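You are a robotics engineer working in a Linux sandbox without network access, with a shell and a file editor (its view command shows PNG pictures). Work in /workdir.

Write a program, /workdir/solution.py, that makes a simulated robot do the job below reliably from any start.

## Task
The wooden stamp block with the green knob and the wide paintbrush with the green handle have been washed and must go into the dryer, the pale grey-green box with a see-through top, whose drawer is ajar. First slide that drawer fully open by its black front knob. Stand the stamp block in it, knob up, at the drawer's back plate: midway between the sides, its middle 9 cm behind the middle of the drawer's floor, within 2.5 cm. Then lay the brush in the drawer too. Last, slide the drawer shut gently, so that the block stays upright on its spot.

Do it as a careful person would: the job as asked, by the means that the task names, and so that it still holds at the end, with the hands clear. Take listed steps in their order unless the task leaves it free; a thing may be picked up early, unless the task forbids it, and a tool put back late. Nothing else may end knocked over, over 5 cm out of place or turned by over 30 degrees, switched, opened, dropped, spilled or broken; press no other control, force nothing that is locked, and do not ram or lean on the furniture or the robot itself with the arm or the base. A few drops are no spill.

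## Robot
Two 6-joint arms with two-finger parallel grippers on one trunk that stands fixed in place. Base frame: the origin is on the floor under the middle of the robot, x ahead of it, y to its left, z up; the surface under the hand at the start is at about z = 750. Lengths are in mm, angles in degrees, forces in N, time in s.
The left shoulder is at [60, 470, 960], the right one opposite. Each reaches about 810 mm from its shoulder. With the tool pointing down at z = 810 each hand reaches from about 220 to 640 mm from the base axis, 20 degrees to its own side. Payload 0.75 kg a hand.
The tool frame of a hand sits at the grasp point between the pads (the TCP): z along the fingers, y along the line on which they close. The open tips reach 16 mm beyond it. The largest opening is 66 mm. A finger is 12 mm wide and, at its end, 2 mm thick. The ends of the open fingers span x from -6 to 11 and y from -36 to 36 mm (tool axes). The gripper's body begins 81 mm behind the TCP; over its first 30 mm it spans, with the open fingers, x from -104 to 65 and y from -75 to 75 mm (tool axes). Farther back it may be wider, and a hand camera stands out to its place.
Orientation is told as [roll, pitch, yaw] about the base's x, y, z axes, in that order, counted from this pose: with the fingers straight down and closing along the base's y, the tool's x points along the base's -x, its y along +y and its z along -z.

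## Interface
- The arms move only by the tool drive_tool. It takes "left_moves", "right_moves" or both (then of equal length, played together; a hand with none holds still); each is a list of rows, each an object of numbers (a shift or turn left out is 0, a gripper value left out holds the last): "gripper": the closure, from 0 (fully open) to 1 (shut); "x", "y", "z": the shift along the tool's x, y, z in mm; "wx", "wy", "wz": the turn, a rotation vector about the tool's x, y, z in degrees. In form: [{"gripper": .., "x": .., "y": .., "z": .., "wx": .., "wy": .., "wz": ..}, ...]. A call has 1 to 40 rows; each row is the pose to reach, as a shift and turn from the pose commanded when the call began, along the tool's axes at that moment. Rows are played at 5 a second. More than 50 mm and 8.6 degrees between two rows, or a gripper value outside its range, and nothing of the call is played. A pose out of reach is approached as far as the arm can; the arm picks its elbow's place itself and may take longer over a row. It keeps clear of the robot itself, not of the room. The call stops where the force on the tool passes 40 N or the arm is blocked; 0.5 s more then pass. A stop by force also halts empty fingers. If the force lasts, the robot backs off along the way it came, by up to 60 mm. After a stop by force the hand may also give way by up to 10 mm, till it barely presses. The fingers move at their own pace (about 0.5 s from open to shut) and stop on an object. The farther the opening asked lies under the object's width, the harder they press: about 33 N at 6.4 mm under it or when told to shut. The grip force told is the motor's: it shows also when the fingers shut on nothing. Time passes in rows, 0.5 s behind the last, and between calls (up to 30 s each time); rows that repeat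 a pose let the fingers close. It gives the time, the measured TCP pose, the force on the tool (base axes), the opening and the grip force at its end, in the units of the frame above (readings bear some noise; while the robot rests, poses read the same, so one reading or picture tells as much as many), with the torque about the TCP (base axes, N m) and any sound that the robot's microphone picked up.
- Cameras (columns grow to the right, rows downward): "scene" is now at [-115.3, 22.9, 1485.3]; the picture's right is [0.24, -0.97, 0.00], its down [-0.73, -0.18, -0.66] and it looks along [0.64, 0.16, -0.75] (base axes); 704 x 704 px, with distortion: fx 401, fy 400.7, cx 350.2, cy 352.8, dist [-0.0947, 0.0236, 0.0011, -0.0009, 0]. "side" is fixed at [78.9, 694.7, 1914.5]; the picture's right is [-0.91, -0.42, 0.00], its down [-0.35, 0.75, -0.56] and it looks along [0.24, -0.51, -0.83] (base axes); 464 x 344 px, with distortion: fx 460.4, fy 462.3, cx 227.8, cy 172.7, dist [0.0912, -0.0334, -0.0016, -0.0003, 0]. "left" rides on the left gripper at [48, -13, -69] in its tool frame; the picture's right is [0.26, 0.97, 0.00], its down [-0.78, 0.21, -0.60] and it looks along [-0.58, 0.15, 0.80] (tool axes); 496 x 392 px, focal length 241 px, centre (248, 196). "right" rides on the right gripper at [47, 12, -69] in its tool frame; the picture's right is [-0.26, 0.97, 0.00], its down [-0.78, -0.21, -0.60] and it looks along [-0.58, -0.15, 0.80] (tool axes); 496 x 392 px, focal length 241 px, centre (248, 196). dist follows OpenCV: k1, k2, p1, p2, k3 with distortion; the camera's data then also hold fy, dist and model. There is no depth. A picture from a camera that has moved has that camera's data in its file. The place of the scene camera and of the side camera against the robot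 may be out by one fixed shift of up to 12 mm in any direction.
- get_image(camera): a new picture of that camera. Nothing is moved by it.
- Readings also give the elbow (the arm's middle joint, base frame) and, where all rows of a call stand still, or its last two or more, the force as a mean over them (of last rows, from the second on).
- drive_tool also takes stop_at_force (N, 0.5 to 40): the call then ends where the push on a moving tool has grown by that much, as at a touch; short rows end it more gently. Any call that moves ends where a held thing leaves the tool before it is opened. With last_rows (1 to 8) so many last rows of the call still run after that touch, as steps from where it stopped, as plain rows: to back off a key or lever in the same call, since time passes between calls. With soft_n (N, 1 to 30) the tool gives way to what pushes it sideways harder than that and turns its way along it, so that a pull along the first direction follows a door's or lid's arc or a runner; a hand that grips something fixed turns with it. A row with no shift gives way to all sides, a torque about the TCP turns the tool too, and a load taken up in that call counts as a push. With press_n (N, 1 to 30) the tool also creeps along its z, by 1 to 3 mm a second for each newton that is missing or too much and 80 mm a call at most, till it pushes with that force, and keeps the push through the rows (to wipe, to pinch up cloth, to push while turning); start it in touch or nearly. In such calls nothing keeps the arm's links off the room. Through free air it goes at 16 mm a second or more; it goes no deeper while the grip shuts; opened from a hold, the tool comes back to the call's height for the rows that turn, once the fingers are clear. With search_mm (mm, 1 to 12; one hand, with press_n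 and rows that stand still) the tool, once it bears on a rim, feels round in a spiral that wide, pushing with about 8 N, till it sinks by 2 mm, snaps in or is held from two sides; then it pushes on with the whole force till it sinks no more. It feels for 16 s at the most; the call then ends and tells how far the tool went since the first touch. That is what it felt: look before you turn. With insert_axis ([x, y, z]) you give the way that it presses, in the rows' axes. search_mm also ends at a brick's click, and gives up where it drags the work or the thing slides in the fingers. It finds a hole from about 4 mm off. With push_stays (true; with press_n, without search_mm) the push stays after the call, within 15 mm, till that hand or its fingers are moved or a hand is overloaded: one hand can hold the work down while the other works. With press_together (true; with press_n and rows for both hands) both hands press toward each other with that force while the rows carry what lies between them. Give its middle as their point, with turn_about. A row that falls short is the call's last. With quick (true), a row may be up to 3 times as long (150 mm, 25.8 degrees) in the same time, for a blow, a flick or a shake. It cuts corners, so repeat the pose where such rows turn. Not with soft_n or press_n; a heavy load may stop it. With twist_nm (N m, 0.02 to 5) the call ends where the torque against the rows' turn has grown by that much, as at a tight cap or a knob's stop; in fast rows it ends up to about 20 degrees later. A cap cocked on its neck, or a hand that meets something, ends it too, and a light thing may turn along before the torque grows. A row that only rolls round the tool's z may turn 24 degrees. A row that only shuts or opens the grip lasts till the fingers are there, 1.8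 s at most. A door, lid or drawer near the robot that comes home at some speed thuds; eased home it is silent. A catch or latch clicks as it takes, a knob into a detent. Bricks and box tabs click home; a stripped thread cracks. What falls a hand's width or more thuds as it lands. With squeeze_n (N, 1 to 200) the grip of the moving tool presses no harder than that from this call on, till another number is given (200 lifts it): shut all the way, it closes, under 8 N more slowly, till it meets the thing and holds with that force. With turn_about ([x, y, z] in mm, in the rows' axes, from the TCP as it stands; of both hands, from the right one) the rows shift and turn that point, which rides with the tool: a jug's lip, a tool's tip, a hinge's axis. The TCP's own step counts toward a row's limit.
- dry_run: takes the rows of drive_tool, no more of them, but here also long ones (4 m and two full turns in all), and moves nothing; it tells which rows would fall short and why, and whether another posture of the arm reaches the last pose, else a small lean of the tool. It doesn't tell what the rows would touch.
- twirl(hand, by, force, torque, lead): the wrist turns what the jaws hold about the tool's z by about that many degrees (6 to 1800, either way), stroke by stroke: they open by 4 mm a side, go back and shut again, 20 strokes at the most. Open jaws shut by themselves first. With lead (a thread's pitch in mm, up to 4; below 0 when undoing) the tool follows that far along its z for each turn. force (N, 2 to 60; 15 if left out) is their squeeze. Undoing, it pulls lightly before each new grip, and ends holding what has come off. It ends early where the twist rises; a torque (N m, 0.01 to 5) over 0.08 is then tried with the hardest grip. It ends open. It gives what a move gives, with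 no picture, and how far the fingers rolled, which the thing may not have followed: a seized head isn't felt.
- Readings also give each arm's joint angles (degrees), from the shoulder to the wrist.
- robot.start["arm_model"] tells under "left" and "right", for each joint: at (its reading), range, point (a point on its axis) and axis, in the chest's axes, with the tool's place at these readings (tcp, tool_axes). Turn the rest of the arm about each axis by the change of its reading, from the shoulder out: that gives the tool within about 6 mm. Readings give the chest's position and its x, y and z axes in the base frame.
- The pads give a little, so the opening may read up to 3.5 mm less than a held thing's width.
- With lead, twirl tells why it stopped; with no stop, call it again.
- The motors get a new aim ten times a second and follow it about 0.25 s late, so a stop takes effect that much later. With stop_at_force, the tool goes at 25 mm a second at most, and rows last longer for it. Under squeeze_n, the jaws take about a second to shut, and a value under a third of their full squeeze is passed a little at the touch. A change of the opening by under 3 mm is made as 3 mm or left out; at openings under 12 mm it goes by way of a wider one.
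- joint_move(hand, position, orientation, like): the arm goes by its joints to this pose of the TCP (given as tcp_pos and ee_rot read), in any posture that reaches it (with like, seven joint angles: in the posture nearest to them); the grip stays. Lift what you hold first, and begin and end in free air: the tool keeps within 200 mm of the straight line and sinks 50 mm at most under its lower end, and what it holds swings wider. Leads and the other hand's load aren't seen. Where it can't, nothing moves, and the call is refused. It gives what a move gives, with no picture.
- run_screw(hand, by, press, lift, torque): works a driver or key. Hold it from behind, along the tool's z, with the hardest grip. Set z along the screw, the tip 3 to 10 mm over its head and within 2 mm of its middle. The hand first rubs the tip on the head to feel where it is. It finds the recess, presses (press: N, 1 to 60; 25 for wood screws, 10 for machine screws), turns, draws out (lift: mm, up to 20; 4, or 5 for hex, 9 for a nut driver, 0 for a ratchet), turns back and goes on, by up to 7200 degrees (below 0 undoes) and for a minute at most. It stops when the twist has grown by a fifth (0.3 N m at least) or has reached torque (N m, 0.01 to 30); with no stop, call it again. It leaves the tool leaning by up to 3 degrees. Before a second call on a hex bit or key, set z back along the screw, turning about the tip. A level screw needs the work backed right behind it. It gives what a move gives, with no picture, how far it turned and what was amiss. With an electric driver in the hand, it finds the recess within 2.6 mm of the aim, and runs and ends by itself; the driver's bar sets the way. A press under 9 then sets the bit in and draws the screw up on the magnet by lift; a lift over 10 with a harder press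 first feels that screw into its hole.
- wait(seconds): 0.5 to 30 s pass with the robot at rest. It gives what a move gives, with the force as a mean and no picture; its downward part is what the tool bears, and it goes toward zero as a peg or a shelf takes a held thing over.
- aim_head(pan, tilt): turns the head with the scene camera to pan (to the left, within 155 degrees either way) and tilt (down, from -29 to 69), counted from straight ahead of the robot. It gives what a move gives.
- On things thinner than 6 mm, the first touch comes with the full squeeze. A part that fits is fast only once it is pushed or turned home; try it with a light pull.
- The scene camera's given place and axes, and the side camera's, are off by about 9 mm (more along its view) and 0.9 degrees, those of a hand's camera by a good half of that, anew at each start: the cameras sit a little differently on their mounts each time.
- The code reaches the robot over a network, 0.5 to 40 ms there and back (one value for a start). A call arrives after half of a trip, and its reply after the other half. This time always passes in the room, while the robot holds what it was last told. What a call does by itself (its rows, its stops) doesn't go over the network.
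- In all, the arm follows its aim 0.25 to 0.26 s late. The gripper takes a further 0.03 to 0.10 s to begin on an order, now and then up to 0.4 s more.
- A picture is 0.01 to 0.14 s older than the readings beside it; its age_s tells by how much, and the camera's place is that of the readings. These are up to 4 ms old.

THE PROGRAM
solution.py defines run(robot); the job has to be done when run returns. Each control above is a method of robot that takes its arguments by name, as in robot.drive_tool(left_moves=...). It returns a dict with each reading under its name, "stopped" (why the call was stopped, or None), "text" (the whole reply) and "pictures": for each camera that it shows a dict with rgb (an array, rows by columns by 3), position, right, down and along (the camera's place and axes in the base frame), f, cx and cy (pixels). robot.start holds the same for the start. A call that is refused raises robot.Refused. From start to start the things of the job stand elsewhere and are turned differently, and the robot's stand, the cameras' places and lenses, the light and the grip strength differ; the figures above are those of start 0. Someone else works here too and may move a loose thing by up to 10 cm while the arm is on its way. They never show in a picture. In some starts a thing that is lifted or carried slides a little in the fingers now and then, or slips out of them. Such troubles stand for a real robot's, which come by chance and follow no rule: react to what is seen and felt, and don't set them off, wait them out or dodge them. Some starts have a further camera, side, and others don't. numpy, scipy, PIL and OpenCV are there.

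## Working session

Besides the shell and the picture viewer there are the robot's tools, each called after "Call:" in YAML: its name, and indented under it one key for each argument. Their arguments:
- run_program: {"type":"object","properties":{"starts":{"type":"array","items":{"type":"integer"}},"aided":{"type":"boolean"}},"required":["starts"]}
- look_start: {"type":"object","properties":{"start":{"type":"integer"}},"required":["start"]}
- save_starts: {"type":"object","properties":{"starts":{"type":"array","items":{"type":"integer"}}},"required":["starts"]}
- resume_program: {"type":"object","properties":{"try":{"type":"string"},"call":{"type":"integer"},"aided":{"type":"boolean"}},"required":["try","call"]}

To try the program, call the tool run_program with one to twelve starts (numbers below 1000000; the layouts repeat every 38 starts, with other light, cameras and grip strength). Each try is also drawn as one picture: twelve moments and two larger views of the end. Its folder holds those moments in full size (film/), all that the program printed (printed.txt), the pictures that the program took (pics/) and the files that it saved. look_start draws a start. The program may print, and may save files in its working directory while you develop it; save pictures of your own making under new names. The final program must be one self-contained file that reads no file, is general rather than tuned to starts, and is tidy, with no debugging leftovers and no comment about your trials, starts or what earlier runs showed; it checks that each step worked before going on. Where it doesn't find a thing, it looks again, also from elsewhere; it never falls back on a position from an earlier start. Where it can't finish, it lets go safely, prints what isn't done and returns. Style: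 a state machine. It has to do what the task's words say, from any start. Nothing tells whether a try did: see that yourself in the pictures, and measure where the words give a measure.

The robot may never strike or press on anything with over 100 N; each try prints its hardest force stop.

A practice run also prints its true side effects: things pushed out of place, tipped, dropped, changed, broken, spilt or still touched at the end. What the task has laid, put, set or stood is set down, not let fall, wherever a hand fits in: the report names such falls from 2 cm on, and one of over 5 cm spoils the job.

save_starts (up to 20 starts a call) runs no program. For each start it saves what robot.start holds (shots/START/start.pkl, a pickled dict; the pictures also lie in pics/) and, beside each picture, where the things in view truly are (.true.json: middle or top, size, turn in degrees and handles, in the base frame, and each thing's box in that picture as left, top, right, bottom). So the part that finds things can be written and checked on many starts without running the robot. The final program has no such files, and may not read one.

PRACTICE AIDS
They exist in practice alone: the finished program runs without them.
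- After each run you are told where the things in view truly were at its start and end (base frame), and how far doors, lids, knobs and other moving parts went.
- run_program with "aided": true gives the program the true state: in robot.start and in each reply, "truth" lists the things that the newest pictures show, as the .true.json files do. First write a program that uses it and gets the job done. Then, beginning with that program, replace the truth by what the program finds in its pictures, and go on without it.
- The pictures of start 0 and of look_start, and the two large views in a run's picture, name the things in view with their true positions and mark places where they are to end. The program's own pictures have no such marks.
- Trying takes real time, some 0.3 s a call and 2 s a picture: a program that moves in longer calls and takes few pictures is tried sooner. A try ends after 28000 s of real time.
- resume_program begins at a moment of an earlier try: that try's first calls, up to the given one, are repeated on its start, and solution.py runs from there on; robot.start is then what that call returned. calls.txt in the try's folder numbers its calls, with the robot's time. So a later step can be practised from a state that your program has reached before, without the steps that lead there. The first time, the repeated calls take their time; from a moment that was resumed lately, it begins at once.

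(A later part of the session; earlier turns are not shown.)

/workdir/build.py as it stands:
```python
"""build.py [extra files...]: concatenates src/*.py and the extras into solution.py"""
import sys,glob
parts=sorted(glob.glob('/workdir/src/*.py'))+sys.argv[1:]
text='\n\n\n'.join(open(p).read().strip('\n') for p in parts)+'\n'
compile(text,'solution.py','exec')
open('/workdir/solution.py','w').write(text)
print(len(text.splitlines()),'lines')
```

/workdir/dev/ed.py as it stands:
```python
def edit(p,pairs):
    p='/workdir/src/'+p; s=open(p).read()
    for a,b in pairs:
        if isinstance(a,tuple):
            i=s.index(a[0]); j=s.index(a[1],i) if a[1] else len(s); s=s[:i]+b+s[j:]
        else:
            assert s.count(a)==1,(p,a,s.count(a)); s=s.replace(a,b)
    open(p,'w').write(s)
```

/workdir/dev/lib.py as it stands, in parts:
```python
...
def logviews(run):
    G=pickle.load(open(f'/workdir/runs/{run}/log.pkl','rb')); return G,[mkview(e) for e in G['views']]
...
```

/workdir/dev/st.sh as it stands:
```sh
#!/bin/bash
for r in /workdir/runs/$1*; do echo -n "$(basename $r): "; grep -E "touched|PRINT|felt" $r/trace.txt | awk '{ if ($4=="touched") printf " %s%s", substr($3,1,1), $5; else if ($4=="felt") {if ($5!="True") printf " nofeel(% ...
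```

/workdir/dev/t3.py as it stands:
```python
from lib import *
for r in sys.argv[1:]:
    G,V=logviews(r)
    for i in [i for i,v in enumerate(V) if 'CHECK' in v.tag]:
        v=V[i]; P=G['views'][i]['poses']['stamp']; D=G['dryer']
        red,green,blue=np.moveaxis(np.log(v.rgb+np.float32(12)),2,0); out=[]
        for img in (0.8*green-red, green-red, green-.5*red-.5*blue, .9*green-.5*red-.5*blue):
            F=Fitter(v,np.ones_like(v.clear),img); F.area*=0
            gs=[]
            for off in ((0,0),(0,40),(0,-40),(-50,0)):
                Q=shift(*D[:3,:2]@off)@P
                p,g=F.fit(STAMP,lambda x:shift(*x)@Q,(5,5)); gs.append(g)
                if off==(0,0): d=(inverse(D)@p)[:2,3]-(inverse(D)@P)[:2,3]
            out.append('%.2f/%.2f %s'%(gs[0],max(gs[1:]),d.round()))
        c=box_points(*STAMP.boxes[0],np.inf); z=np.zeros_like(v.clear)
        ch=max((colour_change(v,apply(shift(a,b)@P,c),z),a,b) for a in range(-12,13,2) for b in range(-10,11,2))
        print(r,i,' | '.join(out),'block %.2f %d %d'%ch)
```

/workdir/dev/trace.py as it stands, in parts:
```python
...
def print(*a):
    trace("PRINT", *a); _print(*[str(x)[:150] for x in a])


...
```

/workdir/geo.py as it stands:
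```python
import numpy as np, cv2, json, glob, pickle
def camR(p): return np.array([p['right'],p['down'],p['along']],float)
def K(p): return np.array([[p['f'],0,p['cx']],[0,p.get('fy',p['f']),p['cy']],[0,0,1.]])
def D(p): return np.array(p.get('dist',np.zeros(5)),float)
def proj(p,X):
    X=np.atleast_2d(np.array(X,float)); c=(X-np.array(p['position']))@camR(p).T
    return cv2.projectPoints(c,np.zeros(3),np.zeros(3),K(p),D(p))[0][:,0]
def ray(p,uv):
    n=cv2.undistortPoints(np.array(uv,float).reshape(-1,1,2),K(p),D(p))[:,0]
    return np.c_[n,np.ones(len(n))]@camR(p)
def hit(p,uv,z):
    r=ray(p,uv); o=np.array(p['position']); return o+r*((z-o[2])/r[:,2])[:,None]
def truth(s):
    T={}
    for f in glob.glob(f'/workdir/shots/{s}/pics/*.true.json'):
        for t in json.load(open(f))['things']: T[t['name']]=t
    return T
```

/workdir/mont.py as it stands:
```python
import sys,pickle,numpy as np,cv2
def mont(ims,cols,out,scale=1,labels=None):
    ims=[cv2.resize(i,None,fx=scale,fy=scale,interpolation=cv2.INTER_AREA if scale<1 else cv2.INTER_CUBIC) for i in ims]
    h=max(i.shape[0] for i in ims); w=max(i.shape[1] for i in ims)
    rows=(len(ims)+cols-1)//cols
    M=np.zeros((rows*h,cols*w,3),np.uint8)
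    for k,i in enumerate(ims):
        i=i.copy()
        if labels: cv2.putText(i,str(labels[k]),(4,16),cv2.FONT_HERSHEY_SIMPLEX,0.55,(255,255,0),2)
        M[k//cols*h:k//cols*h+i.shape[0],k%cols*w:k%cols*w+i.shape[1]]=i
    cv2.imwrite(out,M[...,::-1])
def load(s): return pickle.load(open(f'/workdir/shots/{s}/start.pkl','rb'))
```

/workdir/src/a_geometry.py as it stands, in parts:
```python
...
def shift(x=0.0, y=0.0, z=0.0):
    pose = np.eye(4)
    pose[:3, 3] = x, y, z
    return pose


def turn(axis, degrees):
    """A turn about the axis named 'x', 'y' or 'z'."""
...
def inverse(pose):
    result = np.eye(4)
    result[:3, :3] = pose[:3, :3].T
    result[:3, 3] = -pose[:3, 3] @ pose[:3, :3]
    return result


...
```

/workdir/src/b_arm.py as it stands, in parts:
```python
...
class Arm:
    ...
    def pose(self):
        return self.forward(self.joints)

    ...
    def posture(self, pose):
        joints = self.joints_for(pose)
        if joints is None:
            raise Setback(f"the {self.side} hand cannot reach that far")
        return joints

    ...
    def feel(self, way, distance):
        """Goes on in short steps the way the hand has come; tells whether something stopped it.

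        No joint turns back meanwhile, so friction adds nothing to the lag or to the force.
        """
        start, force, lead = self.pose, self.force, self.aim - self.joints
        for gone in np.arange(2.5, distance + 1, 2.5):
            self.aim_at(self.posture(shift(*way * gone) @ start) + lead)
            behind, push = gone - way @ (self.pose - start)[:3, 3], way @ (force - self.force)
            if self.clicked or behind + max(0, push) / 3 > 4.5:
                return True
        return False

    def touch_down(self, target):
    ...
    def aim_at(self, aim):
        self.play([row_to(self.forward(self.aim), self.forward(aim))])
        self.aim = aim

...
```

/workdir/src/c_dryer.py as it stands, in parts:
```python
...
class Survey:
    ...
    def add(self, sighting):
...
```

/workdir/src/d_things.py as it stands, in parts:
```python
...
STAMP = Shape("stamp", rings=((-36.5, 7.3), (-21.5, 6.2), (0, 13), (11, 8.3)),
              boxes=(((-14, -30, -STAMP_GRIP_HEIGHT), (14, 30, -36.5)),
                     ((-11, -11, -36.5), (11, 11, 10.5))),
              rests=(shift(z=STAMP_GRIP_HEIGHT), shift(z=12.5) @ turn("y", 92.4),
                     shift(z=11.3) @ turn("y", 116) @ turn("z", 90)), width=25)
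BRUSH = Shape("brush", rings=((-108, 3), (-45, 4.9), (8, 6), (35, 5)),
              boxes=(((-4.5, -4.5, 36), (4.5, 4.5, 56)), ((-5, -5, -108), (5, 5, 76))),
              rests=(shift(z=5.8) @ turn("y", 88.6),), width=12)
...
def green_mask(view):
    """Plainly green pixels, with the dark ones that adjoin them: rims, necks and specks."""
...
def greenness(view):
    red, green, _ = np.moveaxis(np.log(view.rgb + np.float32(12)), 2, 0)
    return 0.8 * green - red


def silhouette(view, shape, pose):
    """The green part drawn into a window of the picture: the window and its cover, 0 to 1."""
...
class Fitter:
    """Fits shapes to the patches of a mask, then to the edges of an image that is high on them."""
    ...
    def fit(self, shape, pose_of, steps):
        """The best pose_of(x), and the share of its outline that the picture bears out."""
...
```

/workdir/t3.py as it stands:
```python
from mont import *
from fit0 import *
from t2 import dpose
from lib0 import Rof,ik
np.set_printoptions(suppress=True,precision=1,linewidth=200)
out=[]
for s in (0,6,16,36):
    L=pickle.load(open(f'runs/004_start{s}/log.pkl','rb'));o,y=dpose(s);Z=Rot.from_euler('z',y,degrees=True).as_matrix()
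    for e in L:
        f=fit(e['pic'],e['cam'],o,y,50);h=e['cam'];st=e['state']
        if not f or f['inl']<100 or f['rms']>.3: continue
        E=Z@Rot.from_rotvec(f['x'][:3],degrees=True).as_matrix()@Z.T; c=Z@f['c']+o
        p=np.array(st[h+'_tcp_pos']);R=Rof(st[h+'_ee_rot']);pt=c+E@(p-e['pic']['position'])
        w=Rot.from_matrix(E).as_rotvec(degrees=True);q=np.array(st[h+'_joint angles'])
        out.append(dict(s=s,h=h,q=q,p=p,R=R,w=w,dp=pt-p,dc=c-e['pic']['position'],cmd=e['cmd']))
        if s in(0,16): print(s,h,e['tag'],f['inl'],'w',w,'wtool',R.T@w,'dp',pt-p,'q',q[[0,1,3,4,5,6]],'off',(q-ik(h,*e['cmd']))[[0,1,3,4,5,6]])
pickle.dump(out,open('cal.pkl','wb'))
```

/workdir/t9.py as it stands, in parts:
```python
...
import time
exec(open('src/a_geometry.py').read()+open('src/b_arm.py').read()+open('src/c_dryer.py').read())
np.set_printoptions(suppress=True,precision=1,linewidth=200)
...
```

```bash
cd /workdir/dev && python3 - <<'EOF'
from ed import edit
edit('b_arm.py',[('''            self.aim_at(self.posture(shift(*way * gone) @ start) + lead)
            behind, push = gone - way @ (self.pose - start)[:3, 3], way @ (force - self.force)
            if self.clicked or behind + max(0, push) / 3 > 4.5:
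                return True
        return False
''','''            if self.clicked:
                break
            self.aim_at(self.posture(shift(*way * gone) @ start) + lead)
            behind, push = gone - way @ (self.pose - start)[:3, 3], way @ (force - self.force)
            if behind + max(0, push) / 3 > 4.5:
                return True
        return self.clicked
''')])
EOF
cat > inh.py <<'EOF'
"""inh.py RUNS: in-hand pose of the held thing in each logged picture"""
from lib import *
import multiprocessing as mp
def one(run):
    G,V=logviews(run); out=run+':'; last=None
    for i,(v,e) in enumerate(zip(V,G['views'])):
        if not e['held'] or not v.arm: last=None; continue
        sh=STAMP if e['held'][0]=='stamp' else BRUSH; g=e['held'][1]; hand=v.pose@inverse(v.arm.mount)
        F=Fitter(v,green_mask(v),greenness(v)); xs=[]
        def po(x): xs.append(x); return hand@shift(x[0],0,x[1])@turn('y',x[2])@inverse(g)
        p,gr=F.fit(sh,po,(4,4,5)); x=xs[-1]
        out+=(' |' if last is None else '')+' %s%d(%.0f %.0f %.0f:%.1f)'%(sh.name[0],i,*x,gr); last=1
    return out
if __name__=='__main__':
    runs=[os.path.basename(p) for a in sys.argv[1:] for p in sorted(glob.glob('/workdir/runs/'+a+'*'))]
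    with mp.Pool(2) as p: print('\n'.join(p.map(one,runs)))
EOF
python3 inh.py 010 011
```

```text
010_start1: | s14(-5 7 11:0.6) s15(-3 5 9:0.8) s16(-3 5 9:0.8) | b27(-2 -2 -2:0.8) b28(-3 1 2:0.9) b29(-11 2 5:0.6)
010_start12: | s27(-19 52 92:0.5) s28(-0 1 4:0.8) s29(-21 53 87:0.5) | s34(-1 1 3:0.9) s35(-1 2 5:0.7) s36(-3 4 9:0.7) | b47(-2 6 -8:0.0) b48(-1 -5 27:0.0) b49(-2 6 -3:0.0)
010_start3: | s14(-5 9 15:0.5) s15(-5 7 15:0.6) s16(-5 8 15:0.6)
010_start4: | b10(-0 -0 1:0.0) b11(-1 6 13:0.0) b12(0 -1 1:0.0) | s22(-2 5 9:0.7) s23(-2 5 9:0.8) s24(-2 5 9:0.8) | b35(-19 -3 4:0.0) b36(-1 0 1:0.9) b37(-17 -2 5:0.0)
010_start5: | s14(-2 2 5:0.8) s15(-1 1 4:0.6) s16(-1 1 4:0.5) | b33(-0 -1 -0:0.9) b34(-0 1 -2:0.9) b35(-0 1 -2:0.9) | b40(-11 9 3:0.9) b41(-16 16 10:0.8) b42(-19 11 5:0.8)
010_start6: | s14(-4 10 16:0.6) s15(-3 6 15:0.6) s16(-3 7 15:0.6) | b27(-26 -2 2:0.0) b28(-19 -1 2:0.0) b29(-25 0 5:0.0)
010_start7: | b14(-0 3 0:0.9) b15(-0 2 0:0.9) b16(-0 2 1:0.9) | s25(-6 11 22:0.6) s26(-3 7 14:0.6) s27(-6 11 22:0.6) | b34(-2 1 4:1.0) b35(-25 14 18:0.8) b36(-28 15 19:0.7)
010_start8: | s14(-9 14 -46:0.3) s15(-4 11 19:0.6) s16(-5 12 20:0.6) | b23(-3 5 3:0.0) b24(-3 4 1:0.0) b25(-6 8 8:0.0)
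011_start10: | s14(-9 23 45:0.5) s15(-3 2 -1:0.7) s16(-5 5 6:0.6) | b23(-16 1 3:0.9) b24(-14 0 2:0.9) b25(-19 3 6:0.0)
011_start11: | s14(-7 13 18:0.5) s15(-5 8 17:0.6) s16(-6 12 18:0.6) | b23(2 0 3:0.9) b24(1 1 3:0.9) b25(0 2 2:0.6)
011_start13: | s14(-3 3 12:0.7) s15(-6 16 13:0.6) s16(-1 1 7:0.6) | b23(-3 5 -3:0.8) b24(-4 4 1:0.8) b25(-4 7 -1:0.5)
011_start14: | s14(-5 12 22:0.6) s15(-5 11 22:0.6) s16(-5 12 22:0.6) | b23(-3 -0 1:0.9) b24(-4 3 6:0.9) b25(-2 3 -2:0.7)
011_start3: | s14(-5 8 16:0.4) s15(-5 7 16:0.5) s16(-5 7 17:0.5) | b27(-19 11 13:0.8) b28(-18 10 12:0.7) b29(-25 11 12:0.7)
011_start9: | s15(-1 4 8:0.7) s16(-1 4 8:0.8) s17(-1 4 8:0.8) | b30(1 0 -1:0.0) b31(2 -0 -1:0.0) b32(-4 3 4:0.0) | b37(-7 2 8:0.0) b38(-6 2 8:0.0) b39(-5 1 5:0.0)
```

```bash
cd /workdir/dev && cat > inh.py <<'EOF'
"""inh.py RUNS: how the green patch of a held thing shifts between the pictures of a carry"""
from lib import *
runs=[os.path.basename(p) for a in sys.argv[1:] for p in sorted(glob.glob('/workdir/runs/'+a+'*'))]
rows=[]
for run in runs:
    G,V=logviews(run); first=None
    for i,(v,e) in enumerate(zip(V,G['views'])):
        if not e['held'] or not v.arm: first=None; continue
        sh=STAMP if e['held'][0]=='stamp' else BRUSH; hand=v.pose@inverse(v.arm.mount)
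        w,c=silhouette(v,sh,hand@inverse(e['held'][1])); roi=np.zeros_like(v.clear); roi[w]=c>.5; roi=cv2.dilate(roi,np.ones((41,41)))
        m=(green_mask(v)>0)&(roi>0)
        if first is None: first=(i,v,m); continue
        iou=(m&first[2]).sum()/((m|first[2]).sum()+1); rows.append((iou,run,first[0],i,first[1].rgb,v.rgb))
rows.sort(key=lambda r:r[0]); print(' '.join('%.2f'%r[0] for r in rows))
ims=[];lab=[]; seen=set()
for r in rows:
    if (r[1],r[2]) in seen or len(seen)>7: continue
    seen.add((r[1],r[2])); ims+=[r[4],r[5]]; lab+=[f'{r[1]} {r[2]}',f'{r[3]} {r[0]:.2f}']
mont(ims,4,'/workdir/v/a.png',.6,lab)
EOF
python3 inh.py 010 011
```

```text
0.27 0.29 0.30 0.33 0.45 0.49 0.52 0.56 0.57 0.60 0.60 0.61 0.65 0.68 0.69 0.69 0.72 0.73 0.73 0.76 0.77 0.77 0.77 0.78 0.78 0.78 0.79 0.79 0.79 0.80 0.83 0.83 0.83 0.84 0.85 0.86 0.87 0.87 0.87 0.87 0.88 0.88 0.89 0.89 0.89 0.89 0.90 0.90 0.91 0.91 0.91 0.92 0.92 0.92 0.92 0.92 0.93 0.93 0.94 0.95 0.95 0.95 0.96 0.96
```

View /workdir/v/a.png

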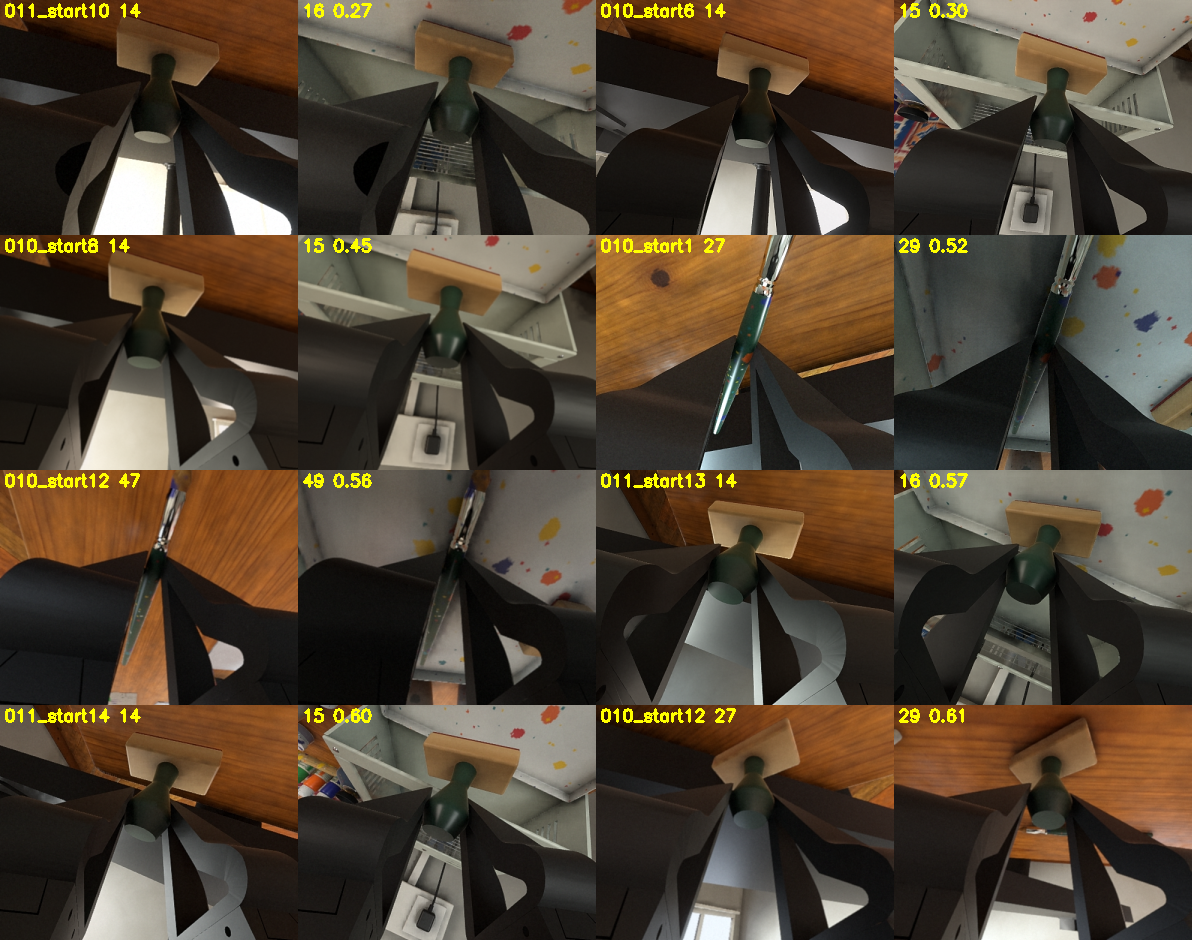

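```bash
cd /workdir && python3 build.py dev/trace.py
```

```text
1792 lines
```

Call:
run_program:
  starts: [15,16,17,18,19,20,21,22,23,24]
  aided: true

```text
start 15: the program ran to its end; ended at 312 s after 180 calls; force stops 0; side effects: none; picture: runs/012_start15/film.png
truly, at the start (base frame, mm): dryer drawer middle [637.0, 135.0, 782.0], slid to 50.0 (shut 0.0, open 205.0); rubber stamp middle [283.0, 124.0, 783.0], turned -90.0 degrees; dryer tray top [682.0, 135.0, 765.0], turned -90.0 degrees; wide brush middle [468.0, 47.0, 756.0], turned -179.0 degrees; gesso cup middle [520.0, -70.0, 771.0], turned -90.0 degrees; gesso pump middle [659.0, -165.0, 923.0], slid to -0.0 (shut 0.0, open 13.0)
truly, at the end (base frame, mm): dryer drawer middle [686.0, 134.0, 782.0], slid to -0.0 (shut 0.0, open 205.0); rubber stamp middle [810.0, 135.0, 800.0], turned 103.0 degrees; dryer tray top [732.0, 134.0, 765.0], turned -90.0 degrees; wide brush middle [713.0, 137.0, 773.0], turned 89.0 degrees; paint rag middle [292.0, -655.0, 751.0], its own corners [[200.0, -589.0, 751.0], [230.0, -747.0, 753.0], [384.0, -722.0, 753.0], [359.0, -564.0, 751.0]], 100% lying open; wheel head middle [535.0, -480.0, 789.0], turned to -0.0 degrees (shut 0.0, open 360.0); banding wheel middle [535.0, -480.0, 765.0], turned -90.0 degrees; half-done ring painting middle [490.0, -685.0, 752.0], turned -96.0 degrees
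truly, parts that move: dryer drawer slides from 0 (shut) to 205 (open) mm: 50 at the start, -0 to 205 on the way, -0 at the end; gesso pump slides from 0 (shut) to 13 (open) mm: -0 at the start, -0 to -0 on the way, -0 at the end; wheel head turns from 0 (shut) to 360 (open) degrees: -0 at the start, -0 to -0 on the way, -0 at the end; mixer power button slides from 0 (shut) to 2 (open) mm: -0 at the start, -0 to -0 on the way, -0 at the end; mixer cup slides from 0 (shut) to 4 (open) mm: -0 at the start, -0 to -0 on the way, -0 at the end; mixer counterweight turns from 0 (shut) to 360 (open) degrees: 0 at the start, 0 to 0 on the way, 0 at the end; dryer dial turns from 0 (shut) to 180 (open) degrees: 0 at the start, 0 to 0 on the way, 0 at the end; dryer fan turns from 0 (shut) to 360 (open) degrees: 0 at the start, 0 to 0 on the way, 0 at the end
Done: the stamp stands on its spot and the brush lies in the shut drawer.

start 16: the program ran to its end; ended at 308 s after 184 calls; force stops 0; side effects: none; picture: runs/012_start16/film.png
truly, at the start (base frame, mm): dryer drawer middle [636.0, 135.0, 782.0], slid to 50.0 (shut 0.0, open 205.0); rubber stamp middle [318.0, 135.0, 783.0], turned -90.0 degrees; dryer tray top [682.0, 135.0, 765.0], turned -90.0 degrees; wide brush middle [442.0, -38.0, 756.0], turned -100.0 degrees; gesso cup middle [520.0, -70.0, 771.0], turned -90.0 degrees; gesso pump middle [659.0, -165.0, 923.0], slid to -0.0 (shut 0.0, open 13.0); mixing cup middle [620.0, -65.0, 771.0], turned -90.0 degrees
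truly, at the end (base frame, mm): dryer drawer middle [686.0, 136.0, 782.0], slid to 0.1 (shut 0.0, open 205.0); rubber stamp middle [813.0, 133.0, 800.0], turned -77.0 degrees; dryer tray top [731.0, 136.0, 765.0], turned -90.0 degrees; wide brush middle [690.0, 136.0, 773.0], turned 75.0 degrees; paint rag middle [292.0, -655.0, 751.0], its own corners [[200.0, -589.0, 751.0], [230.0, -747.0, 753.0], [384.0, -722.0, 753.0], [359.0, -564.0, 751.0]], 100% lying open; wheel head middle [535.0, -480.0, 789.0], turned to -0.0 degrees (shut 0.0, open 360.0); banding wheel middle [535.0, -480.0, 765.0], turned -90.0 degrees; half-done ring painting middle [490.0, -685.0, 752.0], turned -96.0 degrees
truly, parts that move: dryer drawer slides from 0 (shut) to 205 (open) mm: 50 at the start, 0.1 to 205 on the way, 0.1 at the end; gesso pump slides from 0 (shut) to 13 (open) mm: -0 at the start, -0 to -0 on the way, -0 at the end; wheel head turns from 0 (shut) to 360 (open) degrees: -0 at the start, -0 to -0 on the way, -0 at the end; dryer dial turns from 0 (shut) to 180 (open) degrees: 0 at the start, 0 to 0 on the way, 0 at the end; mixer power button slides from 0 (shut) to 2 (open) mm: -0 at the start, -0 to -0 on the way, -0 at the end; dryer fan turns from 0 (shut) to 360 (open) degrees: 0 at the start, -0.2 to 0 on the way, -0.1 at the end; mixer cup slides from 0 (shut) to 4 (open) mm: -0 at the start, -0 to -0 on the way, -0 at the end; mixer counterweight turns from 0 (shut) to 360 (open) degrees: 0 at the start, 0 to 0 on the way, 0 at the end
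Done: the stamp stands on its spot and the brush lies in the shut drawer.

start 17: the program ran to its end; ended at 321 s after 188 calls; force stops 0; side effects: none; picture: runs/012_start17/film.png
truly, at the start (base frame, mm): dryer drawer middle [687.0, 135.0, 782.0], slid to 50.0 (shut 0.0, open 205.0); rubber stamp middle [382.0, 140.0, 783.0], turned -90.0 degrees; dryer tray top [732.0, 135.0, 765.0], turned -90.0 degrees; wide brush middle [476.0, 61.0, 756.0], turned -117.0 degrees; gesso cup middle [570.0, -70.0, 771.0], turned -90.0 degrees; gesso pump middle [709.0, -165.0, 923.0], slid to -0.0 (shut 0.0, open 13.0); mixing cup middle [670.0, -65.0, 771.0], turned -90.0 degrees; practice canvas board middle [585.0, -295.0, 752.0], turned -86.0 degrees; gesso bottle middle [720.0, -165.0, 820.0], turned -90.0 degrees
truly, at the end (base frame, mm): dryer drawer middle [736.0, 134.0, 782.0], slid to -0.0 (shut 0.0, open 205.0); rubber stamp middle [862.0, 135.0, 800.0], turned -99.0 degrees; dryer tray top [782.0, 134.0, 765.0], turned -90.0 degrees; wide brush middle [769.0, 133.0, 773.0], turned 91.0 degrees; paint rag middle [342.0, -655.0, 751.0], its own corners [[250.0, -589.0, 751.0], [280.0, -747.0, 753.0], [434.0, -722.0, 753.0], [409.0, -564.0, 751.0]], 100% lying open; wheel head middle [585.0, -480.0, 789.0], turned to -0.0 degrees (shut 0.0, open 360.0)
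truly, parts that move: dryer drawer slides from 0 (shut) to 205 (open) mm: 50 at the start, 0 to 205 on the way, -0 at the end; gesso pump slides from 0 (shut) to 13 (open) mm: -0 at the start, -0 to -0 on the way, -0 at the end; wheel head turns from 0 (shut) to 360 (open) degrees: -0 at the start, -0 to -0 on the way, -0 at the end; mixer power button slides from 0 (shut) to 2 (open) mm: -0 at the start, -0 to -0 on the way, -0 at the end; mixer cup slides from 0 (shut) to 4 (open) mm: -0 at the start, -0 to -0 on the way, -0 at the end; mixer counterweight turns from 0 (shut) to 360 (open) degrees: 0 at the start, 0 to 0 on the way, 0 at the end; dryer fan turns from 0 (shut) to 360 (open) degrees: 0 at the start, -0.1 to 0 on the way, -0.1 at the end; dryer dial turns from 0 (shut) to 180 (open) degrees: 0 at the start, 0 to 0 on the way, 0 at the end
Could not slide the drawer shut: it still stands 3 mm open
Done: the stamp stands on its spot and the brush lies in the shut drawer.

start 18: the program ran to its end; ended at 286 s after 182 calls; force stops 0; side effects: none; picture: runs/012_start18/film.png
truly, at the start (base frame, mm): dryer drawer middle [637.0, 135.0, 782.0], slid to 50.0 (shut 0.0, open 205.0); rubber stamp middle [302.0, 118.0, 783.0], turned -90.0 degrees; dryer tray top [682.0, 135.0, 765.0], turned -90.0 degrees; wide brush middle [437.0, 89.0, 756.0], turned 173.0 degrees; gesso cup middle [520.0, -70.0, 771.0], turned -90.0 degrees; gesso pump middle [659.0, -165.0, 923.0], slid to -0.0 (shut 0.0, open 13.0); mixing cup middle [620.0, -65.0, 771.0], turned -90.0 degrees; practice canvas board middle [535.0, -295.0, 752.0], turned -86.0 degrees; gesso bottle middle [670.0, -165.0, 820.0], turned -90.0 degrees
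truly, at the end (base frame, mm): dryer drawer middle [686.0, 135.0, 782.0], slid to 0.3 (shut 0.0, open 205.0); rubber stamp middle [818.0, 135.0, 800.0], turned -90.0 degrees; wide brush middle [716.0, 137.0, 773.0], turned 91.0 degrees; paint rag middle [292.0, -655.0, 751.0], its own corners [[200.0, -589.0, 751.0], [230.0, -747.0, 753.0], [384.0, -722.0, 753.0], [359.0, -564.0, 751.0]], 100% lying open; wheel head middle [535.0, -480.0, 789.0], turned to -0.0 degrees (shut 0.0, open 360.0); banding wheel middle [535.0, -480.0, 765.0], turned -90.0 degrees; half-done ring painting middle [490.0, -685.0, 752.0], turned -96.0 degrees
truly, parts that move: dryer drawer slides from 0 (shut) to 205 (open) mm: 50 at the start, 0.1 to 205 on the way, 0.3 at the end; gesso pump slides from 0 (shut) to 13 (open) mm: -0 at the start, -0 to -0 on the way, -0 at the end; wheel head turns from 0 (shut) to 360 (open) degrees: -0 at the start, -0 to -0 on the way, -0 at the end; dryer dial turns from 0 (shut) to 180 (open) degrees: 0 at the start, 0 to 0 on the way, 0 at the end; mixer power button slides from 0 (shut) to 2 (open) mm: -0 at the start, -0 to -0 on the way, -0 at the end; dryer fan turns from 0 (shut) to 360 (open) degrees: 0 at the start, 0 to 0 on the way, -0 at the end; mixer cup slides from 0 (shut) to 4 (open) mm: -0 at the start, -0 to -0 on the way, -0 at the end; mixer counterweight turns from 0 (shut) to 360 (open) degrees: 0 at the start, 0 to 0 on the way, 0 at the end
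Could not slide the drawer shut: it still stands 3 mm open
Done: the stamp stands on its spot and the brush lies in the shut drawer.

start 19: the program ran to its end; ended at 265 s after 170 calls; force stops 0; side effects: none; picture: runs/012_start19/film.png
truly, at the start (base frame, mm): dryer drawer middle [636.0, 135.0, 782.0], slid to 50.0 (shut 0.0, open 205.0); rubber stamp middle [341.0, 102.0, 783.0], turned -90.0 degrees; dryer tray top [682.0, 135.0, 765.0], turned -90.0 degrees; wide brush middle [320.0, 0.0, 756.0], turned -156.0 degrees; gesso cup middle [520.0, -70.0, 771.0], turned -90.0 degrees; gesso pump middle [659.0, -165.0, 923.0], slid to -0.0 (shut 0.0, open 13.0); mixing cup middle [620.0, -65.0, 771.0], turned -90.0 degrees; practice canvas board middle [535.0, -295.0, 752.0], turned -86.0 degrees; gesso bottle middle [670.0, -165.0, 820.0], turned -90.0 degrees
truly, at the end (base frame, mm): dryer drawer middle [686.0, 136.0, 782.0], slid to -0.0 (shut 0.0, open 205.0); rubber stamp middle [811.0, 136.0, 800.0], turned -77.0 degrees; dryer tray top [731.0, 136.0, 765.0], turned -90.0 degrees; wide brush middle [693.0, 131.0, 773.0], turned 91.0 degrees; paint rag middle [292.0, -655.0, 751.0], its own corners [[200.0, -589.0, 751.0], [230.0, -747.0, 753.0], [384.0, -722.0, 753.0], [359.0, -564.0, 751.0]], 100% lying open; wheel head middle [535.0, -480.0, 789.0], turned to -0.0 degrees (shut 0.0, open 360.0); banding wheel middle [535.0, -480.0, 765.0], turned -90.0 degrees; half-done ring painting middle [490.0, -685.0, 752.0], turned -96.0 degrees
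truly, parts that move: dryer drawer slides from 0 (shut) to 205 (open) mm: 50 at the start, -0 to 205 on the way, -0 at the end; gesso pump slides from 0 (shut) to 13 (open) mm: -0 at the start, -0 to -0 on the way, -0 at the end; wheel head turns from 0 (shut) to 360 (open) degrees: -0 at the start, -0 to -0 on the way, -0 at the end; mixer power button slides from 0 (shut) to 2 (open) mm: -0 at the start, -0 to -0 on the way, -0 at the end; dryer dial turns from 0 (shut) to 180 (open) degrees: 0 at the start, 0 to 0 on the way, 0 at the end; mixer cup slides from 0 (shut) to 4 (open) mm: -0 at the start, -0 to -0 on the way, -0 at the end; dryer fan turns from 0 (shut) to 360 (open) degrees: 0 at the start, -0.1 to 0 on the way, -0.1 at the end; mixer counterweight turns from 0 (shut) to 360 (open) degrees: 0 at the start, 0 to 0 on the way, 0 at the end
Done: the stamp stands on its spot and the brush lies in the shut drawer.

start 20: the program ran to its end; ended at 316 s after 186 calls; force stops 0; side effects: none; picture: runs/012_start20/film.png
truly, at the start (base frame, mm): dryer drawer middle [687.0, 185.0, 782.0], slid to 50.0 (shut 0.0, open 205.0); rubber stamp middle [373.0, 192.0, 783.0], turned -90.0 degrees; dryer tray top [732.0, 185.0, 765.0], turned -90.0 degrees; wide brush middle [353.0, -119.0, 756.0], turned 26.0 degrees; gesso cup middle [570.0, -20.0, 771.0], turned -90.0 degrees; gesso pump middle [709.0, -115.0, 923.0], slid to -0.0 (shut 0.0, open 13.0); practice canvas board middle [585.0, -245.0, 752.0], turned -86.0 degrees; mixing cup middle [670.0, -15.0, 771.0], turned -90.0 degrees; gesso bottle middle [720.0, -115.0, 820.0], turned -90.0 degrees
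truly, at the end (base frame, mm): dryer drawer middle [736.0, 185.0, 782.0], slid to -0.0 (shut 0.0, open 205.0); rubber stamp middle [864.0, 184.0, 800.0], turned -101.0 degrees; dryer tray top [782.0, 185.0, 765.0], turned -90.0 degrees; wide brush middle [764.0, 190.0, 773.0], turned 89.0 degrees; paint rag middle [342.0, -605.0, 751.0], its own corners [[250.0, -539.0, 751.0], [280.0, -697.0, 753.0], [434.0, -672.0, 753.0], [409.0, -514.0, 751.0]], 100% lying open
truly, parts that move: dryer drawer slides from 0 (shut) to 205 (open) mm: 50 at the start, 0 to 205 on the way, -0 at the end; gesso pump slides from 0 (shut) to 13 (open) mm: -0 at the start, -0 to -0 on the way, -0 at the end; wheel head turns from 0 (shut) to 360 (open) degrees: -0 at the start, -0 to -0 on the way, -0 at the end; mixer power button slides from 0 (shut) to 2 (open) mm: -0 at the start, -0 to -0 on the way, -0 at the end; mixer cup slides from 0 (shut) to 4 (open) mm: -0 at the start, -0 to -0 on the way, -0 at the end; dryer dial turns from 0 (shut) to 180 (open) degrees: 0 at the start, 0 to 0 on the way, 0 at the end; mixer counterweight turns from 0 (shut) to 360 (open) degrees: 0 at the start, 0 to 0 on the way, 0 at the end; dryer fan turns from 0 (shut) to 360 (open) degrees: 0 at the start, -0.1 to 0 on the way, -0.1 at the end
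Done: the stamp stands on its spot and the brush lies in the shut drawer.

start 21: the program ran to its end; ended at 843 s after 500 calls; force stops 0; side effects: none; picture: runs/012_start21/film.png
truly, at the start (base frame, mm): dryer drawer middle [687.0, 185.0, 782.0], slid to 50.0 (shut 0.0, open 205.0); rubber stamp middle [363.0, 217.0, 783.0], turned -90.0 degrees; dryer tray top [732.0, 185.0, 765.0], turned -90.0 degrees; wide brush middle [267.0, -46.0, 756.0], turned -47.0 degrees; gesso cup middle [570.0, -20.0, 771.0], turned -90.0 degrees; gesso pump middle [709.0, -115.0, 923.0], slid to -0.0 (shut 0.0, open 13.0); mixing cup middle [670.0, -15.0, 771.0], turned -90.0 degrees; practice canvas board middle [585.0, -245.0, 752.0], turned -86.0 degrees; gesso bottle middle [720.0, -115.0, 820.0], turned -90.0 degrees
truly, at the end (base frame, mm): dryer drawer middle [736.0, 185.0, 782.0], slid to 0.2 (shut 0.0, open 205.0); rubber stamp middle [859.0, 186.0, 800.0], turned -102.0 degrees; wide brush middle [740.0, 188.0, 773.0], turned -87.0 degrees; paint rag middle [342.0, -605.0, 751.0], its own corners [[250.0, -539.0, 751.0], [280.0, -697.0, 753.0], [434.0, -672.0, 753.0], [409.0, -514.0, 751.0]], 100% lying open; half-done ring painting middle [540.0, -635.0, 752.0], turned -96.0 degrees; wheel head middle [585.0, -430.0, 789.0], turned to -0.0 degrees (shut 0.0, open 360.0)
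truly, parts that move: dryer drawer slides from 0 (shut) to 205 (open) mm: 50 at the start, 0.2 to 205 on the way, 0.2 at the end; gesso pump slides from 0 (shut) to 13 (open) mm: -0 at the start, -0 to -0 on the way, -0 at the end; wheel head turns from 0 (shut) to 360 (open) degrees: -0 at the start, -0 to -0 on the way, -0 at the end; mixer power button slides from 0 (shut) to 2 (open) mm: -0 at the start, -0 to -0 on the way, -0 at the end; mixer cup slides from 0 (shut) to 4 (open) mm: -0 at the start, -0 to -0 on the way, -0 at the end; mixer counterweight turns from 0 (shut) to 360 (open) degrees: 0 at the start, 0 to 0 on the way, 0 at the end; pen drawer slides from 0 (shut) to 300 (open) mm: 0 at the start, 0 to 0 on the way, 0 at the end; dryer dial turns from 0 (shut) to 180 (open) degrees: 0 at the start, 0 to 0 on the way, 0 at the end
Could not clear the drawer's way: the brush is not to be found
Could not clear the drawer's way: the brush is not to be found
Could not clear the drawer's way: the brush is not to be found
Could not clear the drawer's way: the brush is not to be found
Could not clear the drawer's way: the brush is not to be found
Could not clear the drawer's way: the brush is not to be found
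Could not clear the drawer's way: the brush is not to be found
Could not clear the drawer's way: the brush is not to be found
Could not clear the drawer's way: the brush is not to be found
Could not clear the drawer's way: the brush is not to be found
Could not clear the drawer's way: the brush is not to be found
Could not clear the drawer's way: the brush is not to be found
Could not clear the drawer's way: the brush is not to be found
Not done: clear the drawer's way; slide the drawer open; stand the stamp at the back plate; lay the brush in the drawer; slide the drawer shut; see th

start 22: the program ran to its end; ended at 223 s after 131 calls; force stops 0; side effects: none; picture: runs/012_start22/film.png
truly, at the start (base frame, mm): dryer drawer middle [686.0, 185.0, 782.0], slid to 50.0 (shut 0.0, open 205.0); rubber stamp middle [344.0, 161.0, 783.0], turned -90.0 degrees; dryer tray top [732.0, 185.0, 765.0], turned -90.0 degrees; wide brush middle [274.0, -107.0, 756.0], turned 32.0 degrees; gesso cup middle [570.0, -20.0, 771.0], turned -90.0 degrees; gesso pump middle [709.0, -115.0, 923.0], slid to -0.0 (shut 0.0, open 13.0); practice canvas board middle [585.0, -245.0, 752.0], turned -86.0 degrees; mixing cup middle [670.0, -15.0, 771.0], turned -90.0 degrees; gesso bottle middle [720.0, -115.0, 820.0], turned -90.0 degrees
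truly, at the end (base frame, mm): dryer drawer middle [736.0, 185.0, 782.0], slid to 0.1 (shut 0.0, open 205.0); rubber stamp middle [862.0, 182.0, 800.0], turned -77.0 degrees; wide brush middle [737.0, 185.0, 773.0], turned 76.0 degrees; paint rag middle [342.0, -605.0, 751.0], its own corners [[250.0, -539.0, 751.0], [280.0, -697.0, 753.0], [434.0, -672.0, 753.0], [409.0, -514.0, 751.0]], 100% lying open; half-done ring painting middle [540.0, -635.0, 752.0], turned -96.0 degrees
truly, parts that move: dryer drawer slides from 0 (shut) to 205 (open) mm: 50 at the start, 0.1 to 205 on the way, 0.1 at the end; gesso pump slides from 0 (shut) to 13 (open) mm: -0 at the start, -0 to -0 on the way, -0 at the end; wheel head turns from 0 (shut) to 360 (open) degrees: -0 at the start, -0 to -0 on the way, -0 at the end; mixer power button slides from 0 (shut) to 2 (open) mm: -0 at the start, -0 to -0 on the way, -0 at the end; dryer dial turns from 0 (shut) to 180 (open) degrees: 0 at the start, 0 to 0 on the way, 0 at the end; dryer fan turns from 0 (shut) to 360 (open) degrees: 0 at the start, 0 to 0 on the way, -0 at the end; mixer cup slides from 0 (shut) to 4 (open) mm: -0 at the start, -0 to -0 on the way, -0 at the end; mixer counterweight turns from 0 (shut) to 360 (open) degrees: 0 at the start, 0 to 0 on the way, 0 at the end
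Done: the stamp stands on its spot and the brush lies in the shut drawer.

start 23: the program ran to its end; ended at 269 s after 154 calls; force stops 0; side effects: none; picture: runs/012_start23/film.png
truly, at the start (base frame, mm): dryer drawer middle [687.0, 185.0, 782.0], slid to 50.0 (shut 0.0, open 205.0); rubber stamp middle [350.0, 200.0, 783.0], turned -90.0 degrees; dryer tray top [732.0, 185.0, 765.0], turned -90.0 degrees; wide brush middle [300.0, -41.0, 756.0], turned -21.0 degrees; gesso cup middle [570.0, -20.0, 771.0], turned -90.0 degrees; gesso pump middle [709.0, -115.0, 923.0], slid to -0.0 (shut 0.0, open 13.0); mixing cup middle [670.0, -15.0, 771.0], turned -90.0 degrees; practice canvas board middle [585.0, -245.0, 752.0], turned -86.0 degrees; gesso bottle middle [720.0, -115.0, 820.0], turned -90.0 degrees
truly, at the end (base frame, mm): dryer drawer middle [736.0, 185.0, 782.0], slid to -0.0 (shut 0.0, open 205.0); rubber stamp middle [859.0, 173.0, 800.0], turned -86.0 degrees; dryer tray top [782.0, 185.0, 765.0], turned -90.0 degrees; wide brush middle [740.0, 184.0, 773.0], turned 90.0 degrees; paint rag middle [342.0, -605.0, 751.0], its own corners [[250.0, -539.0, 751.0], [280.0, -697.0, 753.0], [434.0, -672.0, 753.0], [409.0, -514.0, 751.0]], 100% lying open; half-done ring painting middle [540.0, -635.0, 752.0], turned -96.0 degrees; wheel head middle [585.0, -430.0, 789.0], turned to -0.0 degrees (shut 0.0, open 360.0)
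truly, parts that move: dryer drawer slides from 0 (shut) to 205 (open) mm: 50 at the start, -0 to 205 on the way, -0 at the end; gesso pump slides from 0 (shut) to 13 (open) mm: -0 at the start, -0 to -0 on the way, -0 at the end; wheel head turns from 0 (shut) to 360 (open) degrees: -0 at the start, -0 to -0 on the way, -0 at the end; mixer power button slides from 0 (shut) to 2 (open) mm: -0 at the start, -0 to -0 on the way, -0 at the end; mixer cup slides from 0 (shut) to 4 (open) mm: -0 at the start, -0 to -0 on the way, -0 at the end; mixer counterweight turns from 0 (shut) to 360 (open) degrees: 0 at the start, 0 to 0 on the way, 0 at the end; dryer dial turns from 0 (shut) to 180 (open) degrees: 0 at the start, 0 to 0 on the way, 0 at the end; dryer fan turns from 0 (shut) to 360 (open) degrees: 0 at the start, -0.1 to 0 on the way, -0.1 at the end
Could not pick a thing up: the brush has moved
Could not slide the drawer shut: it still stands 3 mm open
Done: the stamp stands on its spot and the brush lies in the shut drawer.

start 24: the program ran to its end; ended at 320 s after 190 calls; force stops 0; side effects: none; picture: runs/012_start24/film.png
truly, at the start (base frame, mm): dryer drawer middle [636.0, 135.0, 782.0], slid to 50.0 (shut 0.0, open 205.0); rubber stamp middle [300.0, 150.0, 783.0], turned -90.0 degrees; dryer tray top [682.0, 135.0, 765.0], turned -90.0 degrees; wide brush middle [244.0, -229.0, 756.0], turned 91.0 degrees; gesso cup middle [520.0, -70.0, 771.0], turned -90.0 degrees; gesso pump middle [659.0, -165.0, 923.0], slid to -0.0 (shut 0.0, open 13.0); mixing cup middle [620.0, -65.0, 771.0], turned -90.0 degrees; practice canvas board middle [535.0, -295.0, 752.0], turned -86.0 degrees; gesso bottle middle [670.0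, -165.0, 820.0], turned -90.0 degrees
truly, at the end (base frame, mm): dryer drawer middle [686.0, 135.0, 782.0], slid to -0.0 (shut 0.0, open 205.0); rubber stamp middle [809.0, 133.0, 800.0], turned -102.0 degrees; dryer tray top [732.0, 135.0, 765.0], turned -90.0 degrees; wide brush middle [687.0, 138.0, 773.0], turned 75.0 degrees; paint rag middle [292.0, -655.0, 751.0], its own corners [[200.0, -589.0, 751.0], [230.0, -747.0, 753.0], [384.0, -722.0, 753.0], [359.0, -564.0, 751.0]], 100% lying open; wheel head middle [535.0, -480.0, 789.0], turned to -0.0 degrees (shut 0.0, open 360.0); banding wheel middle [535.0, -480.0, 765.0], turned -90.0 degrees; half-done ring painting middle [490.0, -685.0, 752.0], turned -96.0 degrees
truly, parts that move: dryer drawer slides from 0 (shut) to 205 (open) mm: 50 at the start, -0 to 205 on the way, -0 at the end; gesso pump slides from 0 (shut) to 13 (open) mm: -0 at the start, -0 to -0 on the way, -0 at the end; wheel head turns from 0 (shut) to 360 (open) degrees: -0 at the start, -0 to -0 on the way, -0 at the end; mixer power button slides from 0 (shut) to 2 (open) mm: -0 at the start, -0 to -0 on the way, -0 at the end; mixer cup slides from 0 (shut) to 4 (open) mm: -0 at the start, -0 to -0 on the way, -0 at the end; dryer dial turns from 0 (shut) to 180 (open) degrees: 0 at the start, 0 to 0 on the way, 0 at the end; mixer counterweight turns from 0 (shut) to 360 (open) degrees: 0 at the start, 0 to 0 on the way, 0 at the end; dryer fan turns from 0 (shut) to 360 (open) degrees: 0 at the start, 0 to 0.1 on the way, 0 at the end
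Could not pick a thing up: the brush has moved
Done: the stamp stands on its spot and the brush lies in the shut drawer.
```

```bash
cd /workdir && bash dev/st.sh 012; for r in 17 18 23; do echo "== $r"; grep -E "SHUT_DRAWER.*(opening|click|felt|PRINT)" runs/012_start$r/trace.txt | cut -c8-120 | sed 's/SHUT_DRAWER *//; s/F \[.*\]//' | tr '\n' ';' | tr -s ' '; echo; done; grep -h "spot lid" runs/012_start21/trace.txt; grep -E "spot stamp|direct" runs/012_start23/trace.txt | cut -c8-120; cd dev; python3 t3.py 012_start21; python3 - <<'EOF'
from lib import *
G,V=logviews('012_start21'); ims=[v.rgb[::-1,::-1].copy() for v in V if 'CHECK' in v.tag]; lab=['21']*len(ims)
G,V=logviews('012_start23'); k=[v for v,e in zip(V,G['views']) if e['held'] and e['held'][0]=='stamp']; ims+=[v.rgb for v in k]; lab+=[v.tag for v in k]
mont(ims,5,'/workdir/v/a.png',.6,lab)
EOF
```

```text
012_start15:  P0.4 S-1.3 S1.1 P-1.5 S0.7
012_start16:  P-0.3 S0.4 S-0.6 P2.2 S0.6
012_start17:  P1.9 S0.9 S-1.1 P0.5 S-0.7 X
012_start18:  P1.2 S4.0 S-1.7 P2.5 S1.1 X
012_start19:  P2.3 S2.8 S-3.2 P3.5 S-0.6
012_start20:  S-1.4 P-1.6 S-1.2 P-0.5 S-0.4
012_start21:  S-1.5 P2.7 S-2.0 X X X X X X X X X X X X X
012_start22:  S-1.3 P4.2 S0.1
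012_start23:  S1.0 X P-0.2 S1.9 X
012_start24:  S0.4 P0.3 S-1.3 X P1.4 S1.3
== 17
c158 opening 205.8;c165 l 1 [651.2 131.9 809.2] w 20.7 32.9 {'heard': 'click'};c165 felt True;c165 opening 0.6;c170 opening 3.4;c170 PRINT Could not slide the drawer shut: it still stands 3 mm open;c172 opening 2.9;c180 felt True;c180 opening 2.9;c185 opening 2.5;
== 18
c154 opening 206.2;c161 l 1 [603.2 139.6 808.4] w 20.4 32.9 {'heard': 'click'};c161 felt True;c161 opening 1.7;c166 opening 3.2;c166 PRINT Could not slide the drawer shut: it still stands 3 mm open;c168 opening 2.3;c174 felt True;c174 opening 2.7;c179 opening 2.4;
== 23
c125 opening 203.7;c132 l 1 [654.1 189. 803.5] w 20.8 33.2 {'heard': 'click'};c132 felt True;c132 opening 1.0;c137 opening 3.1;c137 PRINT Could not slide the drawer shut: it still stands 3 mm open;c139 opening 1.4;c146 felt True;c146 opening 1.2;c151 opening 2.5;
 220.2 c131 CHECK_STAMP spot lid [-4.1  3.3  0. ]
c21  CLEAR_WAY   spot stamp [-323.5   13.    55.4] up1.00 hx1 hz0 [357.8 195.2 805.5]
c42  STAND_STAMP spot stamp [-324.3   15.    55.4] up1.00 hx-1 hz0 [357.1 197.2 805.5]
c42  STAND_STAMP direct 7.8 1s [-19.   -0.   72.5] up1.00 hx12 hz0
c44  PICK_UP     spot stamp [-325.    14.8   55.4] up1.00 hx1 hz0 [356.4 197.  805.5]
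c46  PICK_UP     spot stamp [-325.4   14.6   55.4] up1.00 hx2 hz0 [355.9 196.8 805.5]
c70  STAND_STAMP spot stamp [-19.9  -9.9  72.5] up1.00 hx13 hz0 [661.2 169.4 822.6]
c74  LAY_BRUSH   direct 5.3 0s [-82.5  49.1  22.8] up0.02 hx15 hz15
c82  LAY_BRUSH   direct 4.5 0s [-138.    16.    22.8] up0.02 hx90 hz90
c123 SHUT_DRAWER spot stamp [-18.9  -9.3  72.5] up1.00 hx-3 hz0 [662.2 169.9 822.6]
012_start21 31 0.55/0.30 [-4.  3.] | 0.52/0.52 [-3.  3.] | 0.35/0.12 [-5.  4.] | 0.43/0.43 [-5.  4.] block 0.34 0 6
```

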